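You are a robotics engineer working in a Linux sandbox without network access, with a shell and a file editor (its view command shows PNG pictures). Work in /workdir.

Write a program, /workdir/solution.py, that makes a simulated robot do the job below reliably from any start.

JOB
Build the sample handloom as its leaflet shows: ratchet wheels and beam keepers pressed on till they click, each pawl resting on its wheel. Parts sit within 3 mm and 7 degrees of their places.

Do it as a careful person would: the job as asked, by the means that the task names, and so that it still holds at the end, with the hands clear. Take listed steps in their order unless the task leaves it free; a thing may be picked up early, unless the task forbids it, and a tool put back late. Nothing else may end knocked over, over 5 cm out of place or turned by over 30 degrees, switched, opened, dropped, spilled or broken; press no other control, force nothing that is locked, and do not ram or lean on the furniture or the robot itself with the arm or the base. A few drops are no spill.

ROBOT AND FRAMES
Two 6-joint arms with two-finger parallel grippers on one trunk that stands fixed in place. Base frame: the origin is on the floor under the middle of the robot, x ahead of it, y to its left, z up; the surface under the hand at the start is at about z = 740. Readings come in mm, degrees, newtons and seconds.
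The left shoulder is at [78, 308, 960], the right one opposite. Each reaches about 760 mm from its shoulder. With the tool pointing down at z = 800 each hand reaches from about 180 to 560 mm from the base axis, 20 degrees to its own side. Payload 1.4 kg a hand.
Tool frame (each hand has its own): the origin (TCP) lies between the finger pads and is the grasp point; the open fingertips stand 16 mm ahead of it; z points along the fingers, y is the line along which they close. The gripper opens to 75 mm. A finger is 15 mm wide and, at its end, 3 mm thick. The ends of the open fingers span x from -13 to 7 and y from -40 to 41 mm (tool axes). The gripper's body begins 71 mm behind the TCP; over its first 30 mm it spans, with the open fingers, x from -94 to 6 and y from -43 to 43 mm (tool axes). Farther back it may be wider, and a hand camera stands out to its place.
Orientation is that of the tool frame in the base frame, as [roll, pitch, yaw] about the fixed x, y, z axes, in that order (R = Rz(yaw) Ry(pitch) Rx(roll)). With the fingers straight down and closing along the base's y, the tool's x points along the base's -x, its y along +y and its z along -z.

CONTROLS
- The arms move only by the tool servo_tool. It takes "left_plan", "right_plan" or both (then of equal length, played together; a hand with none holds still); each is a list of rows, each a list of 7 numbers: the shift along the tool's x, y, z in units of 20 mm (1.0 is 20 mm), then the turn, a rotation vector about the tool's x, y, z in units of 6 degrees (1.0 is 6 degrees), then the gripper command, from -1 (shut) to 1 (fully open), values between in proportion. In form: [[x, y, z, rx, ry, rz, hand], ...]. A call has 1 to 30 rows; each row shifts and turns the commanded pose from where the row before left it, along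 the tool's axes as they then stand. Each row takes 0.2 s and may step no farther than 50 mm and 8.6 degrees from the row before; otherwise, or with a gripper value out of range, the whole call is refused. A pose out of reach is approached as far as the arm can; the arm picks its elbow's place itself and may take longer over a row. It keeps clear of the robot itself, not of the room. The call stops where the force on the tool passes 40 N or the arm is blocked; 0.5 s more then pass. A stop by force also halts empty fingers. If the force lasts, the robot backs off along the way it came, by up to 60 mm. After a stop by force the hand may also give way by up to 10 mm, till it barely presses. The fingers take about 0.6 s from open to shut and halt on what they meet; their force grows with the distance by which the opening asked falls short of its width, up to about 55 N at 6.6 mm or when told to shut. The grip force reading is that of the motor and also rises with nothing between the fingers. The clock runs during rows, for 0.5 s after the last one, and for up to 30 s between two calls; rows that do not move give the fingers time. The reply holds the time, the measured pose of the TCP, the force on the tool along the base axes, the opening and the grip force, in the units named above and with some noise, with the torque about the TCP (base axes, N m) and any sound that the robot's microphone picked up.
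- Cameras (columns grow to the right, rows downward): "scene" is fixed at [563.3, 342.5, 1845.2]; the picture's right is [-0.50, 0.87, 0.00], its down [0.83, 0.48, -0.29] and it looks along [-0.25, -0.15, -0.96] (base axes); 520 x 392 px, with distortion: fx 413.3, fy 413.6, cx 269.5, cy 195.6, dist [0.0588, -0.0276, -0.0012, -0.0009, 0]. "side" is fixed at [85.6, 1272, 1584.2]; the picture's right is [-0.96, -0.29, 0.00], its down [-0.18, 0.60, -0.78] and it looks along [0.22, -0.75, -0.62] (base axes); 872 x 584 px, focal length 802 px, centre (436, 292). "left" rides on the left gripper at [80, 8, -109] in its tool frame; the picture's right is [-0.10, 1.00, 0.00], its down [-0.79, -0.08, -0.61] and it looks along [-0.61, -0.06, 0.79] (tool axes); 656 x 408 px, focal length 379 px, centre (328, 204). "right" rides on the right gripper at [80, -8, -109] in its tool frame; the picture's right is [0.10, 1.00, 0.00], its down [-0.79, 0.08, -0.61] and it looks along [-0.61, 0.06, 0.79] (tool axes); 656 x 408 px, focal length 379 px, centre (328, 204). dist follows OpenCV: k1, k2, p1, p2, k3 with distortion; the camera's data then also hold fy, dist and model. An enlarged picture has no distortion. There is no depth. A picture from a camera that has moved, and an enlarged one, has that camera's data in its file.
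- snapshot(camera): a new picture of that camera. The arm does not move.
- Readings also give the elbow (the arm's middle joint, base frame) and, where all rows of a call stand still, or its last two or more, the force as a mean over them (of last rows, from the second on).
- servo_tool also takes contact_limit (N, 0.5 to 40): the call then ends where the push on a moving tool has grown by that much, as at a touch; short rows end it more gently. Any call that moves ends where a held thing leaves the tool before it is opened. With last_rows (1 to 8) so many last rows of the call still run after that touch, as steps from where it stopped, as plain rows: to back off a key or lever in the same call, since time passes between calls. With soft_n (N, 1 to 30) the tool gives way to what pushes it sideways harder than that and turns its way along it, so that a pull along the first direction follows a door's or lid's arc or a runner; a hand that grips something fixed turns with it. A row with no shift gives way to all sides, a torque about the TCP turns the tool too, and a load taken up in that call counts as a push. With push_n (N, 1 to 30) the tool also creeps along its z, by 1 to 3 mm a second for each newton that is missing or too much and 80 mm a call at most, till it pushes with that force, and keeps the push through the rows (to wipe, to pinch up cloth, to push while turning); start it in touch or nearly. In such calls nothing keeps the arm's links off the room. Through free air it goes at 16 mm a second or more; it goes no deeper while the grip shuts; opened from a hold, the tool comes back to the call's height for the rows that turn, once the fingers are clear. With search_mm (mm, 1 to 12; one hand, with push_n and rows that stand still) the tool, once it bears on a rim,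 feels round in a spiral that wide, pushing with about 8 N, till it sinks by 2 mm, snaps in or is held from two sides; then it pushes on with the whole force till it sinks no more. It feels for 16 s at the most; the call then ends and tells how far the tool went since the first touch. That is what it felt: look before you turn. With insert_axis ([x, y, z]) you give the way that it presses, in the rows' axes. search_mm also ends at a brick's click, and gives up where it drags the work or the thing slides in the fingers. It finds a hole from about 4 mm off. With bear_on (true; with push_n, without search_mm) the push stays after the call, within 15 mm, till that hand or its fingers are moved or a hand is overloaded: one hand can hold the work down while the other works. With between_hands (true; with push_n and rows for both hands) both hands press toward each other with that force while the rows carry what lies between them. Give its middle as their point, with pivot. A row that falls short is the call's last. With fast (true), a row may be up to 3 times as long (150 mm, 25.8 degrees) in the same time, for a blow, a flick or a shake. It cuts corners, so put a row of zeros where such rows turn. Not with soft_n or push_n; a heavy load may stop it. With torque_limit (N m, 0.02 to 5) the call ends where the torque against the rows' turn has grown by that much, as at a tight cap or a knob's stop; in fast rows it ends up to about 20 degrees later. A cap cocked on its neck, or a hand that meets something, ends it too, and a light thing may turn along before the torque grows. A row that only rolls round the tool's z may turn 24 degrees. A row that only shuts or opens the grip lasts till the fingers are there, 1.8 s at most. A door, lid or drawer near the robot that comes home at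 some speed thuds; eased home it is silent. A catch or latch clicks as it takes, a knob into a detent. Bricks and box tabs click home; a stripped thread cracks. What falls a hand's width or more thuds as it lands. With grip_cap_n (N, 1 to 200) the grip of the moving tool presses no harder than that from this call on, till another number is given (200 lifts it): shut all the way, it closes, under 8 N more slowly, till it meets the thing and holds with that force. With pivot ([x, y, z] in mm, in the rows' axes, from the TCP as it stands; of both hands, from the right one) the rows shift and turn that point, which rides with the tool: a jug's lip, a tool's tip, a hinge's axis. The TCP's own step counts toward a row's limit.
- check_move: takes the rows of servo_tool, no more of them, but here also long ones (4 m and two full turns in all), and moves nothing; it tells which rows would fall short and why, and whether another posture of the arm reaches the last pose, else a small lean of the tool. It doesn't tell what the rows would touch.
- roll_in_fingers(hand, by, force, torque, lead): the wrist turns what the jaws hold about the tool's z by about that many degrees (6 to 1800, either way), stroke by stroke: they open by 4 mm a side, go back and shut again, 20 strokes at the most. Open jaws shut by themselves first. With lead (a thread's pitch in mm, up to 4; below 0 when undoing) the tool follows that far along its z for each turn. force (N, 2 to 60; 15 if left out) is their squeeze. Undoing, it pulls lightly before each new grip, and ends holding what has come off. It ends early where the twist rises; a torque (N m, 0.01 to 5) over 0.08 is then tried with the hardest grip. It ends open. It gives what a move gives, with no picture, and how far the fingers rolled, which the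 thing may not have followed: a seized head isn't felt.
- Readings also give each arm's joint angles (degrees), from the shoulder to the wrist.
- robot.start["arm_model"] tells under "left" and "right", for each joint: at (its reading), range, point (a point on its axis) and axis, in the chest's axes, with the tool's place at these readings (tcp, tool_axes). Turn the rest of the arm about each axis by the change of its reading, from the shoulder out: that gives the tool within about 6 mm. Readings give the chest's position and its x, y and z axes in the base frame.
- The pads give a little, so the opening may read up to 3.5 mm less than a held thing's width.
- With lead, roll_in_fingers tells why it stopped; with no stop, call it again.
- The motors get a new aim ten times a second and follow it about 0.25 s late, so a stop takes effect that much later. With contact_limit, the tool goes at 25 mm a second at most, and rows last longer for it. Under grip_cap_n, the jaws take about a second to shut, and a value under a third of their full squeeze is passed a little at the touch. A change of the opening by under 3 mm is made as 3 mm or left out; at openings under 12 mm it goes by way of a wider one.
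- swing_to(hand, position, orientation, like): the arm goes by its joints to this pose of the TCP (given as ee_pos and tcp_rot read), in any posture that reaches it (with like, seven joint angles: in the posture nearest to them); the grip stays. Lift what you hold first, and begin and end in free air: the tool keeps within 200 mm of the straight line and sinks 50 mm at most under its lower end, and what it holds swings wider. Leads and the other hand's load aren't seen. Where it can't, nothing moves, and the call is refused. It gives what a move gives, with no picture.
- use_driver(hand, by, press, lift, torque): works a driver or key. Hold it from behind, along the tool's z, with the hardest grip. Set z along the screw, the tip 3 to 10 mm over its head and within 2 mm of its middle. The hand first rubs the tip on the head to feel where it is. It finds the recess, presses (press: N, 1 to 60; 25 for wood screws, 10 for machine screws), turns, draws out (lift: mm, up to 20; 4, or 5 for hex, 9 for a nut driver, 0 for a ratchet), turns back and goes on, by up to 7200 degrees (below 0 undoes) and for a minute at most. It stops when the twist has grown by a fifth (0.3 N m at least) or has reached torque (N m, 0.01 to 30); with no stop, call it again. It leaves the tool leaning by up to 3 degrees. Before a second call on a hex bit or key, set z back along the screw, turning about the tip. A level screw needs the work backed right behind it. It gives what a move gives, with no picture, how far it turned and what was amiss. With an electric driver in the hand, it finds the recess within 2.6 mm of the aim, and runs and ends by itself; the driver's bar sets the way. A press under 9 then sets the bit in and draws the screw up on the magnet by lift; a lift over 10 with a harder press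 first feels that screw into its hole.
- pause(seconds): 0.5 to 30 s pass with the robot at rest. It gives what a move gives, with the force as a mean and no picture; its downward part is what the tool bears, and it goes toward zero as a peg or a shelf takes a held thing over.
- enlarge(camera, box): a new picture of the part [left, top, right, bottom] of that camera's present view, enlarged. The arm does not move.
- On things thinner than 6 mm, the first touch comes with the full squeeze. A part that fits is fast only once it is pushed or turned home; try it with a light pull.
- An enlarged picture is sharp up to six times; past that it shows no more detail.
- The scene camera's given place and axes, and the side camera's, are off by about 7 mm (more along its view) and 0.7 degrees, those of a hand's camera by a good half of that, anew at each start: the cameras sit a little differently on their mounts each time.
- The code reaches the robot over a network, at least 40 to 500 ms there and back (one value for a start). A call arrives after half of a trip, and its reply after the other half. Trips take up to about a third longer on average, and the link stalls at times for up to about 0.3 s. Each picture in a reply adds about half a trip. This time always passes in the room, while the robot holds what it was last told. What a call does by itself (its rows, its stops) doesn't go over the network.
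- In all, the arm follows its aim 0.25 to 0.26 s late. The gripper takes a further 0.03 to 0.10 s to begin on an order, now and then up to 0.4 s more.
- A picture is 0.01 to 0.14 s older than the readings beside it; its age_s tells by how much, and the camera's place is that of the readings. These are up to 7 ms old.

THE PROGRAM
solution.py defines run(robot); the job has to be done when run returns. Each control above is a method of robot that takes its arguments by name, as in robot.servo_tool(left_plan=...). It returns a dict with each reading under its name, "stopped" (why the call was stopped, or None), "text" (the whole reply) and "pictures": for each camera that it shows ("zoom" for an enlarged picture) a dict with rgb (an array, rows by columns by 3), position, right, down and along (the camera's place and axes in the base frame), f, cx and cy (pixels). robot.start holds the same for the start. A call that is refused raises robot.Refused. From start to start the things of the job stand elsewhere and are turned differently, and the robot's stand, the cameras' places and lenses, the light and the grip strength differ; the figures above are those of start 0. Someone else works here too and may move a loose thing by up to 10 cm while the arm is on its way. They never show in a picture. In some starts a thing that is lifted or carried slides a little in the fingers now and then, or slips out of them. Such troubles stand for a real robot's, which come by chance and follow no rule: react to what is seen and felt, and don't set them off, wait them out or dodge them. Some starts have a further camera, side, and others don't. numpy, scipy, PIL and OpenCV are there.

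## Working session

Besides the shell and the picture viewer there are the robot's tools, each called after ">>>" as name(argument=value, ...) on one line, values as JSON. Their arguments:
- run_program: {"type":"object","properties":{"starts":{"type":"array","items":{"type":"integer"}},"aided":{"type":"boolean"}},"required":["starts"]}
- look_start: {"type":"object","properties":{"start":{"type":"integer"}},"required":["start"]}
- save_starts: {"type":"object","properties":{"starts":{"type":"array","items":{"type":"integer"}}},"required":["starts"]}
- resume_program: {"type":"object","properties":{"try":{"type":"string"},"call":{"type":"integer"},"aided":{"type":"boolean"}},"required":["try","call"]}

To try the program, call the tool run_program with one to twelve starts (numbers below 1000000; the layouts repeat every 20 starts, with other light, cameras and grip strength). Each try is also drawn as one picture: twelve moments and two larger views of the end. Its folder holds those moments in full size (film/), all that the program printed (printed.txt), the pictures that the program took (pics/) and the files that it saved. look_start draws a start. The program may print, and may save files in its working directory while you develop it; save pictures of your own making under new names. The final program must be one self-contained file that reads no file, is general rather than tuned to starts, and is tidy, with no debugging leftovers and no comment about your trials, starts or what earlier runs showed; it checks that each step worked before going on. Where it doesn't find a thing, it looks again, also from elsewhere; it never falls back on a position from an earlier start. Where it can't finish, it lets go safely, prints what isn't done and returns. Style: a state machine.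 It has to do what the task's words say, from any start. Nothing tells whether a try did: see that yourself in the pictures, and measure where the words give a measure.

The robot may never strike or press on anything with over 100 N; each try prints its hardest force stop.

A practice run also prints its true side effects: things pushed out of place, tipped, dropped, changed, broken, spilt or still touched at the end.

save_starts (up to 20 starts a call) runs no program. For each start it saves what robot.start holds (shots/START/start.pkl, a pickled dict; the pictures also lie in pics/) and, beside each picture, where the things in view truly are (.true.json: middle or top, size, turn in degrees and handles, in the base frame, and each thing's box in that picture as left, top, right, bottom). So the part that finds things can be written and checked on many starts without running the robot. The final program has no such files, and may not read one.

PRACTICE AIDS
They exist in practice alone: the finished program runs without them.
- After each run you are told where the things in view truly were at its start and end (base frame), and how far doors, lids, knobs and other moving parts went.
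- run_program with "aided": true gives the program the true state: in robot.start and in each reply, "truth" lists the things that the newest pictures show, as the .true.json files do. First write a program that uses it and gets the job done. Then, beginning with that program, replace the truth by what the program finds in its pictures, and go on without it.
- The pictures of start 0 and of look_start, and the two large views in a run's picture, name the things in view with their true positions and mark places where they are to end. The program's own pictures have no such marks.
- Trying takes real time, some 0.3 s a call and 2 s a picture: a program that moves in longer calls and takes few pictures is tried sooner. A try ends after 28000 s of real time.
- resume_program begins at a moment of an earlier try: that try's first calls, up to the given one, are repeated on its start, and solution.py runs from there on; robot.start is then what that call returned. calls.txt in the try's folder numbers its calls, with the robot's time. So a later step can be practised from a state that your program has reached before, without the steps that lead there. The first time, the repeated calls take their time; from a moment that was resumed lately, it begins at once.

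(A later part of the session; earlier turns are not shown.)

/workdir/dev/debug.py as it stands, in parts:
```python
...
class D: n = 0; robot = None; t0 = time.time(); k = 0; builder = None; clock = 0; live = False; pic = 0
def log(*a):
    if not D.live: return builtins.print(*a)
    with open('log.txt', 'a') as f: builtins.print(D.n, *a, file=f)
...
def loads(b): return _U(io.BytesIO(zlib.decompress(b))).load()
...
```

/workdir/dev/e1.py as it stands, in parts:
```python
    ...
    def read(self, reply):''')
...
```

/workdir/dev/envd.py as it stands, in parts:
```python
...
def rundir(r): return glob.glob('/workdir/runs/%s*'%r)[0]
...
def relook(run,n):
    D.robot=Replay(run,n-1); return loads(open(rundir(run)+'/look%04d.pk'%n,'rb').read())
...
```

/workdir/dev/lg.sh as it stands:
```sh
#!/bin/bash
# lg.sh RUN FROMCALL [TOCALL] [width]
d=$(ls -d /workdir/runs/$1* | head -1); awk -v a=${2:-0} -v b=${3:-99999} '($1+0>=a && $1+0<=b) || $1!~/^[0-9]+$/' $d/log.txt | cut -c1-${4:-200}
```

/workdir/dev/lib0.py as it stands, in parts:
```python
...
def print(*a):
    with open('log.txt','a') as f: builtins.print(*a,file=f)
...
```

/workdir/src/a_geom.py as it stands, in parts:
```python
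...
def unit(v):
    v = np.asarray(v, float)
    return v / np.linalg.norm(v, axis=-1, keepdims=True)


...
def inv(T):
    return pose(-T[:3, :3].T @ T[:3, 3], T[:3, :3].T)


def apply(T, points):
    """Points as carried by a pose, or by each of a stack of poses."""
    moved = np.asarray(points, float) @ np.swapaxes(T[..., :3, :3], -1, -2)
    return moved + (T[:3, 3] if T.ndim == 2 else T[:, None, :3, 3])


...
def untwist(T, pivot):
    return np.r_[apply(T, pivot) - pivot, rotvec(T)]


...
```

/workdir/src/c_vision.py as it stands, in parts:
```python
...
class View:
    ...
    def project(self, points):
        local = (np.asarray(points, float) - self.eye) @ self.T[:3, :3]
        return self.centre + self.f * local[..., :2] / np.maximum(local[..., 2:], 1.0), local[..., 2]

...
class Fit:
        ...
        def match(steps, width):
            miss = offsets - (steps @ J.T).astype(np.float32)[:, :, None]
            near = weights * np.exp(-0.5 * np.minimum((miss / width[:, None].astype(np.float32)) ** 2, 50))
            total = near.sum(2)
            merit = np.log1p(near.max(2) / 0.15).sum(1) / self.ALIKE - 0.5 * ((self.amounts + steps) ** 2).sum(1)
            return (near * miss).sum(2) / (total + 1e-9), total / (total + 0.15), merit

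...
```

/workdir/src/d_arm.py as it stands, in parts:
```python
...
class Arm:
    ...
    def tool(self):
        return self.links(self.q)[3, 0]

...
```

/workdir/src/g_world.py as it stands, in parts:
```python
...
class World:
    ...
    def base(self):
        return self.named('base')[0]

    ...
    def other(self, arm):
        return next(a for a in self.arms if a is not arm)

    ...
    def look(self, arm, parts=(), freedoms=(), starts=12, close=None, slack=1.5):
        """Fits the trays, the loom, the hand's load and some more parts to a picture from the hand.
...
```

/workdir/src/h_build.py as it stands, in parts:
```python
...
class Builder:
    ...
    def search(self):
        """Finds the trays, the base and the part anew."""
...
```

View /workdir/v/a.png

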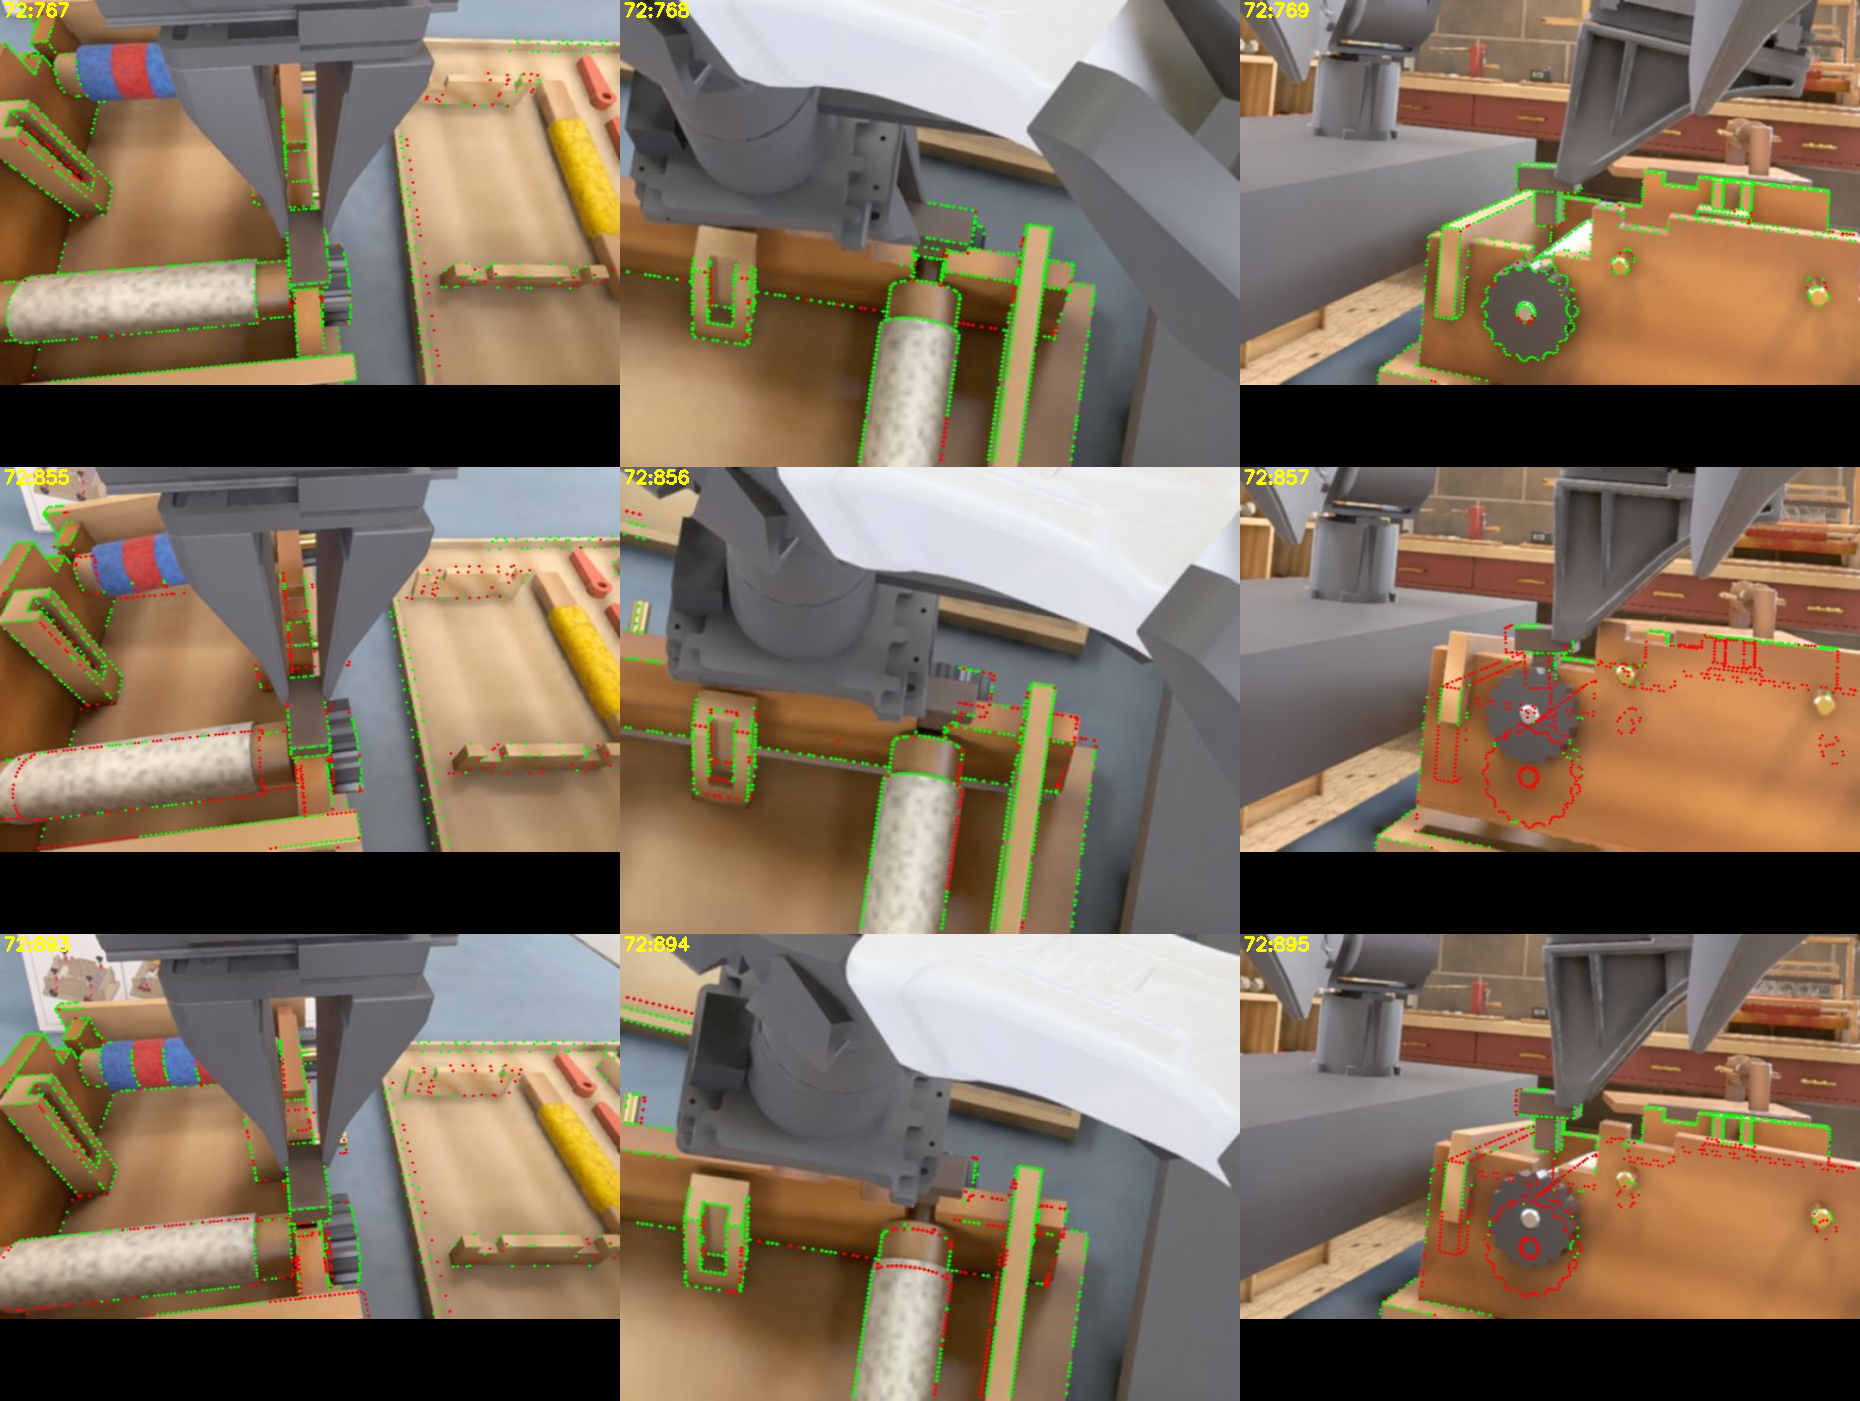

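```bash
cd /workdir && cat > dev/ks.py <<'E'
import glob,re,sys
for f in sorted(glob.glob('/workdir/runs/%s_start*/log.txt'%sys.argv[1])):
    on=False; seq=[]
    for l in open(f):
        m=re.match(r'(\d+) == (\w+) (.*) clock',l)
        if m: on=m.group(2)=='insert' and m.group(3)==sys.argv[2]; seq=[]; continue
        if not on: continue
        m=re.match(r'(\d+) +(L|B\d\S*( \S*\])?|hover).* at \[([^\]]*)\] tilt \[([^\]]*)\] F \[([^\]]*)\]',l)
        if m: seq.append((m.group(2),[float(x) for x in m.group(4).split()],[float(x) for x in m.group(5).split()],[float(x) for x in m.group(6).split()]))
        if 'ATTEMPT' in l:
            # stalls: last B before an L or a sweep
            st=[s for s,n in zip(seq,seq[1:]+[('L',)]) if s[0].startswith('B') and '[0 0]' in s[0] and not '[0 0]' in n[0]]
            print(f.split('/')[3][9:],l.split()[0],l.split()[-1][0],len(seq),' '.join('%s(%.1f,%.1f,%.1f)'%(s[0][:2],*s[1]) for s in st[:7]),'| end',seq[-1][1] if seq else '')
            seq=[]
E
python3 dev/ks.py 050 keeper | grep -v "^72 \(9\|1[012]\)" | cut -c1-210
```

```text
4 909 T 18 B4(2.0,-0.2,15.4) B8(-2.1,-3.3,1.7) | end [-2.1, -3.3, 1.7]
4 1019 F 60 B4(-2.1,-0.7,14.4) B4(-1.3,0.5,14.2) B8(3.8,-1.4,11.5) B4(0.3,0.2,12.5) B8(-0.1,-0.1,11.7) B4(0.7,0.7,12.6) B8(4.6,-0.6,11.5) | end [-0.6, -2.4, 12.2]
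4 1115 F 89 B0(-0.3,-0.7,14.1) B4(-3.0,-0.7,13.5) B8(2.3,-0.3,11.0) B4(-0.0,-0.6,11.9) B4(0.0,1.3,12.3) B8(0.2,1.0,11.4) B4(-0.4,-0.5,11.9) | end [-0.7, 0.9, 12.1]
4 1158 T 37 B0(-0.5,1.2,12.6) B4(0.3,-1.5,14.1) B4(-0.6,-1.3,14.3) B8(6.1,-1.0,11.9) B4(0.4,0.4,12.4) B8(-3.6,-2.8,-3.7) | end [-3.6, -2.8, -3.7]
4 1304 T 18 B4(4.8,-0.7,15.4) B8(1.5,-6.0,3.9) | end [1.5, -6.0, 3.9]
4 1422 T 32 B4(2.2,-3.6,15.3) B4(0.6,-1.8,14.9) B4(2.2,-3.7,15.1) B8(1.8,-3.6,12.3) B8(4.6,-6.5,2.5) B4(3.0,-4.7,3.3) | end [3.0, -4.7, 3.3]
60 956 T 21 B4(4.1,-0.5,16.9) B8(-1.0,-3.5,0.2) B8(-0.8,-3.1,0.1) | end [-0.8, -3.1, 0.1]
60 1041 F 33 B4(-1.8,-2.2,14.3) B4(-1.2,-0.5,14.3) B8(0.1,-0.7,12.4) B8(-0.3,-0.9,12.3) B8(5.2,-1.6,12.5) | end [5.2, -1.6, 12.5]
60 1081 T 37 B0(5.5,-0.1,13.6) B4(0.3,-1.2,14.9) B4(0.3,-0.6,14.7) B4(3.2,-3.5,14.3) B8(5.0,-2.6,12.6) B8(-0.9,-3.0,-2.1) B8(-1.1,-1.5,-3.3) | end [-1.1, -1.5, -3.3]
60 1214 T 16 B4(3.2,-2.4,10.9) B8(1.1,-0.1,-1.2) | end [1.1, -0.1, -1.2]
60 1304 T 22 B4(-3.8,-0.5,15.5) B8(2.3,-0.6,-0.2) | end [2.3, -0.6, -0.2]
61 909 T 20 B4(3.9,-0.7,16.4) B8(-2.3,-0.8,0.7) | end [-2.3, -0.8, 0.7]
61 1013 F 49 B4(-0.3,-1.9,14.6) B4(-0.3,-0.7,14.5) B4(0.5,-3.9,14.3) B8(2.7,-2.6,12.1) B8(1.0,-2.6,12.0) B4(0.7,-0.8,12.9) B8(5.0,-1.0,12.0) | end [5.0, -1.0, 12.0]
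61 1052 T 35 B0(4.1,-1.6,13.3) B4(0.4,-3.4,14.2) B4(-0.6,-0.2,14.3) B8(3.8,-0.1,12.0) B4(0.2,1.5,12.8) B8(-3.5,-2.7,-4.0) | end [-3.5, -2.7, -4.0]
61 1183 T 14 B4(0.5,-2.2,12.5) B4(-0.5,-1.4,2.4) B8(-1.3,-0.5,-0.6) | end [-1.3, -0.5, -0.6]
61 1261 T 18 B4(-2.0,-1.3,15.2) B8(1.6,-0.6,-2.1) | end [1.6, -0.6, -2.1]
62 855 T 16 B4(-3.1,-6.3,14.5) B4(-4.7,-1.4,13.2) | end [1.3, -2.9, -4.2]
62 1004 F 90 B4(-4.1,-0.9,13.7) B8(1.5,-1.2,11.1) B4(-0.7,-0.7,11.6) B4(-0.1,1.0,12.1) B8(0.0,0.8,11.4) B4(-1.1,-0.6,11.9) B4(0.1,1.8,11.8) | end [3.0, -0.2, 11.2]
62 1042 T 34 B0(2.4,0.3,13.0) B4(3.5,-0.4,12.8) B8(-6.0,-1.1,12.9) B8(-2.2,-1.9,-2.9) B8(-3.0,-1.1,-3.1) | end [-3.0, -1.1, -3.1]
62 1173 T 19 B4(3.1,0.1,13.2) B8(-2.5,-1.7,-3.4) | end [-2.5, -1.7, -3.4]
62 1258 T 22 B4(-3.8,-0.9,14.6) B8(2.3,-1.2,-2.5) | end [2.3, -1.2, -2.5]
63 843 T 21 B4(4.1,-0.6,16.2) B8(-0.4,1.0,1.0) B8(-0.2,0.9,0.6) | end [-0.2, 0.9, 0.6]
63 931 T 20 B4(-3.8,-0.2,15.6) B8(0.9,0.6,-0.7) | end [0.9, 0.6, -0.7]
63 1021 T 32 B4(-3.9,-0.2,16.5) B8(1.1,-5.2,5.6) B8(1.0,-1.5,0.2) | end [1.0, -1.5, 0.2]
63 1143 T 19 B4(-3.4,-0.9,15.9) B8(0.3,-0.3,0.2) | end [0.3, -0.3, 0.2]
69 826 T 20 B4(3.2,-0.1,16.0) B8(-2.8,-3.4,1.0) B8(-2.4,-3.1,0.7) | end [-2.4, -3.1, 0.7]
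69 946 T 18 B4(2.3,0.3,16.1) B8(0.6,-2.1,0.1) | end [0.6, -2.1, 0.1]
69 1052 T 20 B4(1.7,0.1,15.9) B8(-0.9,-1.9,-0.2) | end [-0.9, -1.9, -0.2]
69 1164 T 20 B4(4.0,-0.3,15.8) B8(1.3,-2.0,-0.3) B8(1.3,-1.9,-0.6) | end [1.3, -1.9, -0.6]
72 847 F 77 B4(4.7,1.4,15.7) B8(-0.7,1.9,11.4) B4(-2.1,1.7,9.5) B4(-2.1,1.1,9.2) B4(-0.6,-0.1,8.7) B4(-0.6,1.1,8.2) B4(-0.7,-1.3,7.8) | end [-0.5, 0.6, 6.7]
72 886 F 27 B0(-0.9,0.7,7.1) B4(6.1,-10.0,23.8) B4(18.4,-15.2,35.1) B8(19.3,-13.4,46.6) B4(22.2,-14.6,47.7) | end [22.2, -14.6, 47.7]
72 1328 T 22 B4(3.1,0.8,16.0) B8(-1.5,1.8,1.4) B8(-1.3,1.0,0.8) | end [-1.3, 1.0, 0.8]
72 1405 T 19 B4(-4.0,0.3,16.2) B8(0.9,0.0,0.1) | end [0.9, 0.0, 0.1]
72 1477 T 20 B4(-3.8,-0.9,16.7) B8(0.7,-2.6,0.5) B8(1.8,-2.1,0.3) | end [1.8, -2.1, 0.3]
72 1581 T 19 B4(4.2,0.9,15.9) B8(-1.3,0.5,0.4) | end [-1.3, 0.5, 0.4]
73 810 T 20 B4(3.2,0.1,16.6) B8(1.3,-3.1,0.0) B8(0.0,-2.4,-0.2) | end [0.0, -2.4, -0.2]
73 900 T 37 B4(0.8,-2.2,14.4) B4(0.7,-0.2,14.3) B8(4.6,-1.3,11.8) B4(-0.3,0.0,12.8) B8(-1.9,-3.0,-3.0) B8(-1.9,-2.5,-3.8) | end [-1.9, -2.5, -3.8]
73 1006 T 17 B4(2.8,-3.1,15.6) B4(2.6,-1.6,15.5) B8(-0.5,-2.4,-0.1) | end [-0.5, -2.4, -0.1]
73 1116 T 19 B4(-3.8,-0.0,15.6) B8(2.2,-0.1,-1.1) | end [2.2, -0.1, -1.1]
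74 841 F 40 B4(3.7,0.9,14.6) B8(13.9,-1.2,14.9) B8(13.9,-1.2,15.1) B8(14.0,-2.4,15.1) | end [14.0, -2.4, 15.1]
74 868 T 21 B0(14.8,-1.6,17.6) B4(3.5,0.2,14.7) B8(-2.8,-0.9,-1.0) | end [-2.8, -0.9, -1.0]
74 1061 T 19 B4(4.8,-0.3,15.8) B8(0.0,0.6,-0.3) | end [0.0, 0.6, -0.3]
74 1166 T 20 B4(3.7,0.5,16.3) B8(-1.5,-0.4,1.1) B8(-1.3,-0.6,0.6) | end [-1.3, -0.6, 0.6]
74 1269 T 18 B4(3.2,-0.3,15.9) B8(-0.9,-1.5,0.0) | end [-0.9, -1.5, 0.0]
77 3497 T 14 B4(-4.6,0.9,13.3) B8(-5.1,4.0,0.5) | end [-5.1, 4.0, 0.5]
77 3727 F 79 B4(-6.2,2.0,16.3) B4(-7.4,1.3,15.6) B4(-5.4,1.3,15.8) B8(-1.2,-0.1,9.5) B4(-0.4,-0.8,6.8) B4(-0.0,0.2,6.4) B4(-0.4,-3.1,6.1) | end [0.6, 0.3, 4.9]
77 3752 T 20 B0(2.0,0.3,6.0) B4(3.6,-0.7,13.3) B8(-1.5,0.2,-4.1) | end [-1.5, 0.2, -4.1]
77 3887 T 75 B4(3.4,0.4,16.8) B8(-0.8,1.0,13.6) B8(3.8,0.2,13.7) B8(2.0,0.6,6.1) B4(2.9,0.3,5.8) B4(2.6,2.8,5.5) B4(2.8,0.3,4.2) | end [2.2, 4.9, 3.6]
77 3973 T 19 B4(-4.1,-0.2,16.6) B8(2.8,2.2,0.3) B8(2.1,1.1,-0.5) | end [2.1, 1.1, -0.5]
79 876 T 21 B4(3.9,0.1,16.8) B8(1.0,-2.4,-0.2) B8(0.6,-1.6,-0.3) | end [0.6, -1.6, -0.3]
79 965 T 35 B4(-1.8,-3.0,14.9) B4(-0.8,-1.2,15.0) B4(-0.9,-2.5,15.6) B8(0.3,-2.9,13.0) B8(-2.4,-1.7,-1.1) B8(-2.5,-1.4,-2.8) | end [-2.5, -1.4, -2.8]
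79 1108 T 18 B4(2.9,-0.2,16.0) B8(0.1,-1.0,-0.2) | end [0.1, -1.0, -0.2]
```

```bash
cd /workdir && bash dev/lg.sh 050_start61 950 1060 250 | grep -v TEXT | cut -c1-170 | awk '!/ L at/ || NR<26' | head -90; ls runs/050_start61/f*_9[4-9][0-9].jpg runs/050_start61/f*_10[0-6][0-9].jpg | cut -d/ -f3 | tr '\n' ' '
```

```text
956 == weigh keeper clock 1265 real 1172
957    fit 130  sc 82 cam [ 0.1 -0.5 -0.3] 0.1 | fittings tray 0.65/168 [0.1 0.1 0. ] 0.0 | base 0.89/55 [-0.1  0.3  0. ] 0.1 | plain side 0.82/34  | rail 0.78/9  | keepe
957 == plan keeper clock 1265 real 1173
957    PLAN keeper 0.3 [('right', 'place')]
957 == carry keeper clock 1265 real 1173
959    fit 131  sc 282 cam [-0.9  0.7 -0.8] 0.4 | base 0.77/43 [ 1.1 -0.6  0. ] 0.2 | plain side 0.96/136 [ 1.4 -1.1 -0. ] 0.3 | pinned side 0.81/138  | post 0.96/160  | 
959 == insert keeper clock 1270 real 1177
964    fit 132  sc 462 cam [-0.2  0.5 -0.3] 0.1 | fittings tray 0.98/95 [0.3 0.  0. ] 0.0 | base 0.75/105 [-0.4  0.2  0. ] 0.1 | frame tray 0.93/28  | plain side 0.94/110
964     measure shift [ 0.4  0.1 -0. ] at [-4.4 -0.7 29.3] tilt [-0.5 12.4 -0. ] F [-1.7  2.4  0. ] 
965     hover [ 1 -1] at [-4.2 -0.4 28.3] tilt [-0.3 12.3  0. ] F [-1.6  1.2  0.2] 
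966       L at [-4.2 -0.1 24.9] tilt [-0.2 12.5 -0. ] F [ 0.8 -0.8  0.1] 
967       L at [-4.2 -0.9 22.6] tilt [-0.2 12.5 -0. ] F [ 1.1 -0.1  0.7] 
968       L at [-5.   0.9 22.1] tilt [ 0.1 12.7 -0. ] F [-1.1  0.1  0.6] 
969       L at [-4.3  1.1 20. ] tilt [ 0.1 12.7 -0. ] F [-0.1  0.7  0.4] 
970       B4[0 0] at [-0.3 -1.9 14.6] tilt [-1.  11.5 -0.2] F [ 1.9 -1.7  1. ] 
971       L at [-1.2 -0.8 15.2] tilt [-0.2 12.3 -0.1] F [-2.1  2.6  1.7] 
972       B4[0 0] at [-0.4 -0.8 14.6] tilt [-0.3 12.2 -0.2] F [-1.2 -0.1  3.5] 
973       B4[0 0] at [-0.3 -0.7 14.5] tilt [-0.3 12.2 -0.2] F [-0.2  0.   2.5] 
974       L at [ 0.6 -0.6 19.9] tilt [-0.4 12.  -0.1] F [-2.5  3.  -2.5] 
975       L at [-3.6  1.3 24.5] tilt [-0.  12.4  0.1] F [ 1.7 -1.7  0.3] 
976       L at [-4.3  1.5 23.9] tilt [ 0.  12.6  0.2] F [-0.2  0.7  1.2] 
977       L at [-3.2  0.4 20.8] tilt [-0.  12.4  0.1] F [-1.   0.6  0.7] 
978       L at [-4.  -0.6 19.6] tilt [-0.  12.5  0.2] F [-0.7  0.2  0.3] 
979       B4[0 0] at [ 0.5 -3.9 14.3] tilt [-0.7 11.2 -0.1] F [ 6.3 -4.9  0.4] 
980       B4[0.5 0. ] at [ 2.  -1.7 14.5] tilt [-0.4 11.8 -0.1] F [-3.8  3.9  5.6] 
981       B4[1. 0.] at [ 2.5 -1.7 14.1] tilt [-0.4 11.8 -0.1] F [-0.1 -1.4  2.6] 
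982       B4[1.5 0. ] at [ 3.1 -1.6 14.2] tilt [-0.4 11.7 -0.2] F [-2.2  1.6  5. ] 
983       B4[2. 0.] at [ 3.2 -1.8 14. ] tilt [-0.4 11.9 -0.1] F [-1.3 -1.   3.4] 
984       B5[0.8 0. ] at [ 3. -2. 14.] tilt [-0.5 12.1  0.1] F [ 0.8 -1.4  4.7] 
985       B5[0.8 0. ] at [ 2.2 -3.2 12.4] tilt [-0.7  0.5  0.2] F [ 7.  -5.4  2.2] 
986       B8[0 0] at [ 2.2 -2.7 12.1] tilt [-0.8  0.4 -0. ] F [-0.6 -0.6  5.6] 
987       B8[0 0] at [ 2.7 -2.6 12.1] tilt [-0.8  0.4 -0. ] F [ 0.4 -0.4  6.9] 
988       B4[-0.5 -0. ] at [ 2.  -2.4 12.9] tilt [-0.6  0.4 -0.1] F [ 2.5 -1.7  1.5] 
989       B4[-1. -0.] at [ 0.7 -3.1 13.1] tilt [-0.6  0.5  0.1] F [-4.2  2.8  4.1] 
990       B4[-1.5 -0. ] at [ 0.3 -3.5 12.8] tilt [-0.7  0.5  0.3] F [ 2.6 -2.6  0.9] 
991       B4[-2. -0.] at [-0.3 -3.3 13. ] tilt [-0.7  0.6  0.3] F [ 7.8 -6.2 -0.5] 
992       B5[-0.8 -0. ] at [ 0.1 -3.  12.7] tilt [-0.8  0.3 -0.1] F [ 7.8 -5.1  2.8] 
993       B5[-0.8 -0. ] at [-0.1 -3.  12.9] tilt [-0.8  0.4 -0. ] F [ 1.3 -0.7  2.7] 
994       B8[0 0] at [ 0.9 -2.9 11.7] tilt [-0.8  0.1 -0. ] F [ 8.2 -5.2  5.8] 
995       B8[0 0] at [ 0.5 -3.  11.9] tilt [-0.7  0.2  0.1] F [-2.7  2.9  7.3] 
996       B8[0 0] at [ 1.  -2.6 12. ] tilt [-0.8  0.2 -0. ] F [ 1.1 -0.8  7.1] 
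1003       B4[0 0] at [ 0.8 -0.7 12.9] tilt [-0.2  0.4 -0. ] F [0.  0.5 2.8] 
1004       B4[0 0] at [ 0.7 -0.8 12.9] tilt [-0.2  0.4 -0. ] F [ 0.7 -0.2  2.8] 
1005       B4[0.5 0. ] at [ 1.5 -0.2 12.8] tilt [-0.3  0.2 -0.1] F [ 1.7 -1.5  2.3] 
1006       B4[1. 0.] at [ 1.6 -0.6 12.5] tilt [-0.2  0.2  0.1] F [ 6.8 -6.5 -0.1] 
1007       B4[1.5 0. ] at [ 2.2 -0.8 12.4] tilt [-0.2  0.  -0. ] F [ 6.2 -6.5  1.1] 
1008       B4[2. 0.] at [ 2.9 -0.4 12.8] tilt [-0.3 -0.   0. ] F [-2.7  0.3  4. ] 
1009       B4[2.5 0. ] at [ 6.5 -0.2 12.4] tilt [-0.1 -0.9 -0.3] F [-1.9 -0.6  4.7] 
1010       B5[0.8 0. ] at [ 5.7 -0.2 12.7] tilt [ 0.1  0.3 -0.1] F [-3.1  1.1  4.1] 
1011       B5[0.8 0. ] at [ 5.7 -0.3 12.5] tilt [ 0.1  0.3 -0.1] F [-1.5  0.4  5.4] 
1012       B8[0 0] at [ 5.1 -1.  11.9] tilt [-0.2  0.3  0.2] F [ 3.5 -3.9  6.2] 
1013       B8[0 0] at [ 5. -1. 12.] tilt [-0.2  0.3  0.2] F [ 0.6 -1.6  7.1] 
1013     ATTEMPT keeper False
1014       B0[0 0] at [ 4.1 -1.6 13.3] tilt [-0.1  0.3  0.1] F [ 7.9 -7.3 -2.3] 
1018    fit 133  sc 466 cam [ 0.2 -0.1  0.2] 0.0 | fittings tray 0.98/100 [0.3 0.  0. ] 0.0 | base 0.74/113 [ 0. -0.  0.] 0.0 | frame tray 0.93/29  | plain side 0.95/111 
1018     measure shift [ 0.5  0.1 -0. ] at [-4.6 -0.2 30. ] tilt [ 0.1 12.  -0.3] F [-2.2  1.4  0.6] 
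1020     hover [ 1 -1] at [-4.6  0.8 28.3] tilt [ 0.3 12.3 -0.1] F [-0.9  1.3 -0.1] 
1024       B4[0 0] at [ 0.4 -3.4 14.2] tilt [-0.7 11.  -0.1] F [ 5.1 -5.1  0.1] 
1026       B4[0 0] at [-0.6 -0.3 14.3] tilt [ 0.  12.1 -0.1] F [ 0.7 -0.5  2.5] 
1027       B4[0 0] at [-0.6 -0.2 14.3] tilt [ 0.  12.2 -0.1] F [-1.3  0.3  3.6] 
1028       B4[0.5 0. ] at [-0.1 -0.7 12.7] tilt [-0.6  0.6 -0.3] F [ 2.6 -1.9  1.3] 
1029       B4[1. 0.] at [ 0.3 -0.2 12.6] tilt [-0.6  0.4 -0.3] F [-2.5  1.2  2.9] 
1030       B4[1.5 0. ] at [ 1.6 -0.  12.6] tilt [-0.5  0.3 -0.5] F [ 3.6 -4.6  1.9] 
1031       B4[2. 0.] at [ 4.5  0.7 12.5] tilt [-0.3 -0.4 -0.6] F [ 0.8 -2.1  2.3] 
1032       B4[2.5 0. ] at [ 5.4  0.4 12.2] tilt [-0.3 -0.5 -0.7] F [ 5.2 -6.6  1.2] 
1033       B5[0.8 0. ] at [ 4.5  0.7 12.3] tilt [ 0.1  0.3 -0.3] F [-3.2  0.2  4.6] 
1034       B5[0.8 0. ] at [ 4.3  0.5 12.1] tilt [ 0.1  0.3 -0.3] F [ 0.4 -0.   3.8] 
1035       B8[0 0] at [ 3.7 -0.2 12. ] tilt [-0.1  0.3 -0.2] F [-0.3  0.1  8.2] 
1036       B8[0 0] at [ 3.8 -0.1 12. ] tilt [-0.   0.3 -0.2] F [-0.4 -0.2  7.9] 
1043       B4[0 0] at [ 0.6  1.8 12.6] tilt [ 0.1  0.3 -0.4] F [-4.5  3.8  7.1] 
1044       B4[0 0] at [ 0.2  1.5 12.8] tilt [ 0.3  0.5 -0.3] F [-2.1  1.9  3.2] 
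1045       B4[-0.5 -0. ] at [-0.1  1.3 13. ] tilt [-0.   0.4 -0.3] F [-5.8  4.6  3.5] 
1046       B4[-1. -0.] at [-1.2  0.2 12.9] tilt [ 0.1  0.6 -0.1] F [-1.1  1.3  3.5] 
1047       B4[-1.5 -0. ] at [-2.2  0.1 12.8] tilt [-0.1  0.8 -0. ] F [0.1 0.1 1.4] 
1048       B4[-2. -0.] at [-2.7  0.1 12.7] tilt [-0.1  0.7 -0. ] F [ 4.6 -1.5  1.3] 
1049       B4[-2.5 -0. ] at [-6.2 -0.1 10.6] tilt [-0.1  1.1  0.1] F [ 7.9 -6.7 -1. ] 
1050       B5[-0.8 -0. ] at [-5.  -4.  -0.7] tilt [-1.2 -0.2  0. ] F [0.8 0.1 0.6] 
1051       B5[-0.8 -0. ] at [-4.7 -3.6 -3. ] tilt [-1.  0. -0.] F [-3.5  3.6  5.3] 
1052       B8[0 0] at [-3.5 -2.7 -4. ] tilt [-0.7 -0.2 -0.2] F [-0.  -0.5  7.6] 
1052     ATTEMPT keeper True
1053       B0[0 0] at [-4.3 -2.4 -2.5] tilt [-0.3  0.1 -0.2] F [ 5.5 -4.5 -0.7] 
1057    fit 134  sc 405 cam [0.2 0.3 0.4] 0.3 | fittings tray 1.00/118 [-0.  0.  0.] 0.0 | base 0.93/83 [-0.1 -0.1  0. ] 0.0 | plain side 0.92/105  | pinned side 0.92/165
1057     measure shift [ 0.5  0.1 -0. ] at [-4.6  1.   3.8] tilt [-0.2  1.8 -0. ] F [ 5.7 -5.1 -2.2] 
f0127_940.jpg f0127_941.jpg f0128_945.jpg f0129_947.jpg f0130_957.jpg f0131_959.jpg f0132_963.jpg f0132_964.jpg f0133_1017.jpg f0133_1018.jpg f0134_1056.jpg f0134_1057.jpg f0135_1064.jpg f0135_1065.jpg 
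```

```bash
cd /workdir && cat > dev/t.py <<'E'
exec(open('/workdir/dev/envd.py').read())
import re
kind=sys.argv[1]
for d in sorted(glob.glob('/workdir/runs/050_start*')):
    run=d.split('/')[-1]; lines=open(d+'/log.txt').read().split('\n')
    for i,l in enumerate(lines):
        m=re.match(r'(\d+) +ATTEMPT %s True'%kind,l)
        if not m: continue
        n=int(m.group(1)); at=re.search(r' at \[([^\]]*)\]',lines[i-1]).group(1)
        # the look after the last measure: use the first look after n
        fs=sorted(f for f in glob.glob(d+'/look*.pk') if int(f[-7:-3])>n)
        w,a,k=loads(open(fs[0],'rb').read()); arm=a[0]
        if not arm.load: continue
        slip=untwist(arm.grip@inv(arm.flush),np.zeros(3))
        p=apply(arm.grip,(0,0,-17))-apply(arm.flush,(0,0,-17))
        eye=unit(arm.grip[:3,3]-arm.mount[:3,3])
        Rb=w.base.T[:3,:3].T@arm.tool[:3,:3]
        print(run[9:],n,arm.name[0],'W' if w.other(arm).watching else '-','end',at,'| nose slip in base',Rb@p,'along sight %.1f'%(p@eye),'turn %.1f'%np.degrees(slip[4]),'sight',Rb@eye,'mount',arm.mount[:3,3]-arm.nominal_mount[:3,3])
E
python3 dev/t.py keeper
```

```text
4 909 l W end -2.1 -3.3  1.7 | nose slip in base [0.9 0.2 0.1] along sight -0.6 turn 2.3 sight [-0.6  0.  -0.8] mount [ 1.2  0.9 -5. ]
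4 1158 r - end -3.6 -2.8 -3.7 | nose slip in base [-3.8 -0.1 -2.4] along sight 4.4 turn -2.4 sight [-0.7 -0.1 -0.7] mount [ 1.4  0.7 -0.3]
4 1304 l W end  1.5 -6.   3.9 | nose slip in base [-0.1 -1.3  3.2] along sight -2.6 turn 1.7 sight [ 0.1  0.9 -0.5] mount [ 1.2  0.9 -5. ]
4 1422 l W end  3.  -4.7  3.3 | nose slip in base [ 0.3 -0.7  1.5] along sight -0.8 turn -0.7 sight [ 0.7 -0.1 -0.7] mount [ 1.2  0.9 -5. ]
60 956 l W end -0.8 -3.1  0.1 | nose slip in base [-2.   0.6  1.8] along sight -2.7 turn -0.1 sight [ 0.7 -0.1 -0.7] mount [ 4.1  1.2 -5.5]
60 1081 r - end -1.1 -1.5 -3.3 | nose slip in base [-3.6 -0.1 -3.1] along sight 4.6 turn -2.7 sight [-0.7 -0.1 -0.8] mount [-1.9 -1.9 -1.6]
60 1214 l W end  1.1 -0.1 -1.2 | nose slip in base [-1.   0.2  1.1] along sight -1.5 turn 0.2 sight [ 0.7 -0.1 -0.7] mount [ 4.1  1.2 -5.5]
60 1304 r W end  2.3 -0.6 -0.2 | nose slip in base [-1.3  0.3 -0.1] along sight 1.1 turn -1.4 sight [-0.9 -0.1 -0.5] mount [-1.9 -1.9 -1.6]
61 909 l W end -2.3 -0.8  0.7 | nose slip in base [ 1.6 -0.1  2.9] along sight -3.3 turn 0.8 sight [-0.6  0.  -0.8] mount [ 2.  -1.5 -2. ]
61 1052 r - end -3.5 -2.7 -4.  | nose slip in base [-4.5 -0.4 -2.2] along sight 4.8 turn -2.7 sight [-0.7 -0.1 -0.7] mount [ 0.4 -3.  -1.8]
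61 1183 l W end -1.3 -0.5 -0.6 | nose slip in base [ 0.7 -0.4  4.9] along sight -4.8 turn 0.7 sight [-0.3  0.  -0.9] mount [ 2.  -1.5 -2. ]
61 1261 r W end  1.6 -0.6 -2.1 | nose slip in base [-1.2  0.2 -0.6] along sight 1.3 turn -1.8 sight [-1.  -0.1 -0.3] mount [ 0.4 -3.  -1.8]
62 855 r - end  1.3 -2.9 -4.2 | nose slip in base [ 0.3  1.3 -1.6] along sight 1.8 turn -0.2 sight [ 0.   0.2 -1. ] mount [-2.6  1.5 -0.9]
62 1042 r - end -3.  -1.1 -3.1 | nose slip in base [-3.7 -0.6 -3.1] along sight 4.8 turn -1.1 sight [-0.7 -0.  -0.7] mount [-2.6  1.5 -0.9]
62 1173 l W end -2.5 -1.7 -3.4 | nose slip in base [ 2.5 -0.1  2.1] along sight -3.0 turn -1.1 sight [-0.4  0.  -0.9] mount [-4.4 -2.7 -8.3]
62 1258 r W end  2.3 -1.2 -2.5 | nose slip in base [-1.6  0.4 -1.3] along sight 1.9 turn -0.3 sight [-1.  -0.  -0.3] mount [-2.6  1.5 -0.9]
63 843 l W end -0.2  0.9  0.6 | nose slip in base [ 1.  -0.   2.1] along sight -1.3 turn 1.4 sight [ 0.5 -0.  -0.8] mount [-0.4 -3.1 -6.3]
63 931 l W end  0.9  0.6 -0.7 | nose slip in base [ 2.1 -0.2  0.4] along sight 1.0 turn -1.2 sight [ 0.7 -0.  -0.8] mount [-0.4 -3.1 -6.3]
63 1021 l W end  1.  -1.5  0.2 | nose slip in base [ 0.2 -0.1  0.5] along sight -0.3 turn 1.2 sight [ 0.   0.9 -0.5] mount [-0.4 -3.1 -6.3]
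63 1143 l W end  0.3 -0.3  0.2 | nose slip in base [-0.9  0.  -3.1] along sight 1.6 turn 0.6 sight [ 0.7 -0.  -0.7] mount [-0.4 -3.1 -6.3]
69 826 l W end -2.4 -3.1  0.7 | nose slip in base [-2.3 -0.1  3. ] along sight -1.3 turn -1.1 sight [-0.5  0.1 -0.8] mount [ 5.4  4.6 -7. ]
69 946 l W end  0.6 -2.1  0.1 | nose slip in base [-0.4  0.1  2.2] along sight -2.1 turn -0.9 sight [ 0.5 -0.1 -0.8] mount [ 5.4  4.6 -7. ]
69 1052 l W end -0.9 -1.9 -0.2 | nose slip in base [-1.7  0.1  0.1] along sight 0.9 turn -0.7 sight [-0.5  0.1 -0.8] mount [ 5.4  4.6 -7. ]
69 1164 l W end  1.3 -1.9 -0.6 | nose slip in base [-1.5 -0.1  5.3] along sight -4.7 turn -1.1 sight [ 0.7 -0.1 -0.7] mount [ 5.4  4.6 -7. ]
72 1328 l W end -1.3  1.   0.8 | nose slip in base [-9.8  0.1  0.4] along sight -6.0 turn 23.0 sight [ 0.6 -0.  -0.8] mount [ 0.8 -0.9 -3.1]
72 1405 l W end 0.9 0.  0.1 | nose slip in base [-0.3  0.2  1. ] along sight -0.9 turn 1.0 sight [ 0.7 -0.  -0.7] mount [ 0.8 -0.9 -3.1]
72 1477 l W end  1.8 -2.1  0.3 | nose slip in base [0.7 3.  0. ] along sight 2.7 turn 0.6 sight [ 0.   0.9 -0.5] mount [ 0.8 -0.9 -3.1]
72 1581 l W end -1.3  0.5  0.4 | nose slip in base [ 1.3 -0.1  1. ] along sight -0.1 turn -0.8 sight [ 0.5 -0.  -0.9] mount [ 0.8 -0.9 -3.1]
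73 810 l W end  0.  -2.4 -0.2 | nose slip in base [-0.   0.2  0.1] along sight -0.1 turn -0.0 sight [ 0.5 -0.  -0.8] mount [ 1.8 -4.1 -0.2]
73 900 r - end -1.9 -2.5 -3.8 | nose slip in base [-3.9  0.  -2.2] along sight 4.3 turn -2.4 sight [-0.7 -0.  -0.7] mount [ 0.8 -0.7 -2.1]
73 1006 l W end -0.5 -2.4 -0.1 | nose slip in base [ 0.8 -0.4  2. ] along sight -2.1 turn -0.4 sight [-0.5  0.  -0.8] mount [ 1.8 -4.1 -0.2]
73 1116 r W end  2.2 -0.1 -1.1 | nose slip in base [ 1.8 -0.3  0.6] along sight -1.9 turn -0.9 sight [-1.  -0.1 -0.3] mount [ 0.8 -0.7 -2.1]
74 868 r - end -2.8 -0.9 -1.  | nose slip in base [ 1.6 -0.1  0.2] along sight -0.8 turn 4.3 sight [-0.4 -0.  -0.9] mount [-2.1  1.9  2.4]
74 1061 l W end  0.   0.6 -0.3 | nose slip in base [2.7 0.1 0.4] along sight 1.1 turn -0.8 sight [ 0.5 -0.1 -0.8] mount [1.3 4.4 2.3]
74 1166 l W end -1.3 -0.6  0.6 | nose slip in base [-0.2  0.1  2.9] along sight -2.6 turn -0.9 sight [ 0.5 -0.1 -0.8] mount [1.3 4.4 2.3]
74 1269 l W end -0.9 -1.5  0.  | nose slip in base [-0.9  0.1  6.4] along sight -5.8 turn -0.0 sight [ 0.6 -0.1 -0.8] mount [1.3 4.4 2.3]
77 3497 l W end -5.1  4.   0.5 | nose slip in base [-2.2  0.3  1.4] along sight -0.0 turn -2.0 sight [-0.5  0.  -0.9] mount [ 2.3 -3.2 -1.4]
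77 3752 l W end -1.5  0.2 -4.1 | nose slip in base [-0.3  0.3  0. ] along sight 0.1 turn -1.9 sight [-0.3  0.  -1. ] mount [ 2.3 -3.2 -1.4]
77 3887 r - end 2.2 4.9 3.6 | nose slip in base [ 6.6  0.1 -0.6] along sight 5.5 turn -9.5 sight [ 0.8  0.  -0.6] mount [ 0.8  3.2 -3.8]
77 3973 l W end  2.1  1.1 -0.5 | nose slip in base [-3.1  0.   0.9] along sight -1.1 turn 1.1 sight [ 0. -0. -1.] mount [ 2.3 -3.2 -1.4]
79 876 l W end  0.6 -1.6 -0.3 | nose slip in base [ 0.5 -0.2  1.2] along sight -0.8 turn -1.2 sight [ 0.5 -0.  -0.9] mount [-2.5 -3.3 -0.6]
79 965 r - end -2.5 -1.4 -2.8 | nose slip in base [-2.9  0.  -1.3] along sight 2.7 turn -1.5 sight [-0.6 -0.  -0.8] mount [1.1 1.1 3.6]
79 1108 l W end  0.1 -1.  -0.2 | nose slip in base [ 2.9 -0.2  5.9] along sight -6.5 turn 2.3 sight [-0.5  0.  -0.8] mount [-2.5 -3.3 -0.6]
```

```bash
cd /workdir && python3 - <<'E'
import json,glob
f=sorted(glob.glob('shots/*/pics/*scene*.true.json'))[1]
d=json.load(open(f)); d=d if isinstance(d,list) else d.get('things',d)
for t in d: print(t['name'],t.get('size'))
E
cat > dev/t.py <<'E'
exec(open('/workdir/dev/envd.py').read())
ims=[]
for run,n in (('050_start61',957),('050_start61',963),('050_start60',1000),('050_start73',860)):
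    fs=sorted(f for f in glob.glob(rundir(run)+'/look*.pk') if int(f[-7:-3])>=n); n=int(fs[0][-7:-3])
    w,a,k=relook(run,n); D.quiet=True; fit=w.look(*a,**k); arm=a[0]
    if not arm.load: print('noload',run,n); continue
    m=[m for m in fit.marks if m.thing is arm.load][0]; v=m.view
    c=m.pixels.mean(0).astype(int); S=7
    im=np.ascontiguousarray((255*(v.rgb[c[1]-45:c[1]+45,c[0]-35:c[0]+35,::-1]/255)**.5).astype(np.uint8)); im=cv2.resize(im,None,fx=S,fy=S,interpolation=cv2.INTER_CUBIC)
    for p,t in zip(v.project(apply(arm.load.T,m.thing.shape.points))[0][:0],[]): pass
    for p,t in zip(m.pixels,m.trust): cv2.circle(im,tuple(((p-c+[35,45]+.5)*S).astype(int).tolist()),2,(0,255,0) if t>.55 else (0,0,255),-1)
    ims.append(im[::-1,::-1]); print(run,n,arm.opening,inv(arm.flush)[:3,3],inv(arm.grip)[:3,3])
cv2.imwrite('v/a.png',np.hstack(ims))
E
python3 dev/t.py
```

```text
loom base [320.0, 210.0, 22.0]
pinned loom side [290.0, 32.0, 105.0]
cross rail [206.0, 10.0, 44.0]
cloth beam [33.0, 33.0, 217.0]
pawl [64.0, 18.0, 10.0]
heddle post [24.0, 20.0, 110.0]
plain loom side [290.0, 12.0, 105.0]
cross rail [206.0, 10.0, 44.0]
warp beam [39.0, 39.0, 217.0]
pawl [64.0, 18.0, 10.0]
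heddle post [24.0, 20.0, 110.0]
heddle [123.0, 10.0, 90.0]
sample shuttle [27.0, 200.0, 19.0]
beam keeper [30.0, 15.0, 29.0]
beam keeper [30.0, 15.0, 29.0]
beam keeper [30.0, 15.0, 29.0]
050_start61 957 14.0 [-4.1  0.  20.5] [-6.5 -0.1 21.5]
050_start61 963 14.0 [-4.1  0.  20.5] [-6.6 -0.1 22.5]
050_start60 1002 13.9 [ 3.9  0.  19.5] [ 2.5  0.1 21.2]
050_start73 861 13.9 [-4.1  0.  20.5] [-6.5  0.  22.8]
```

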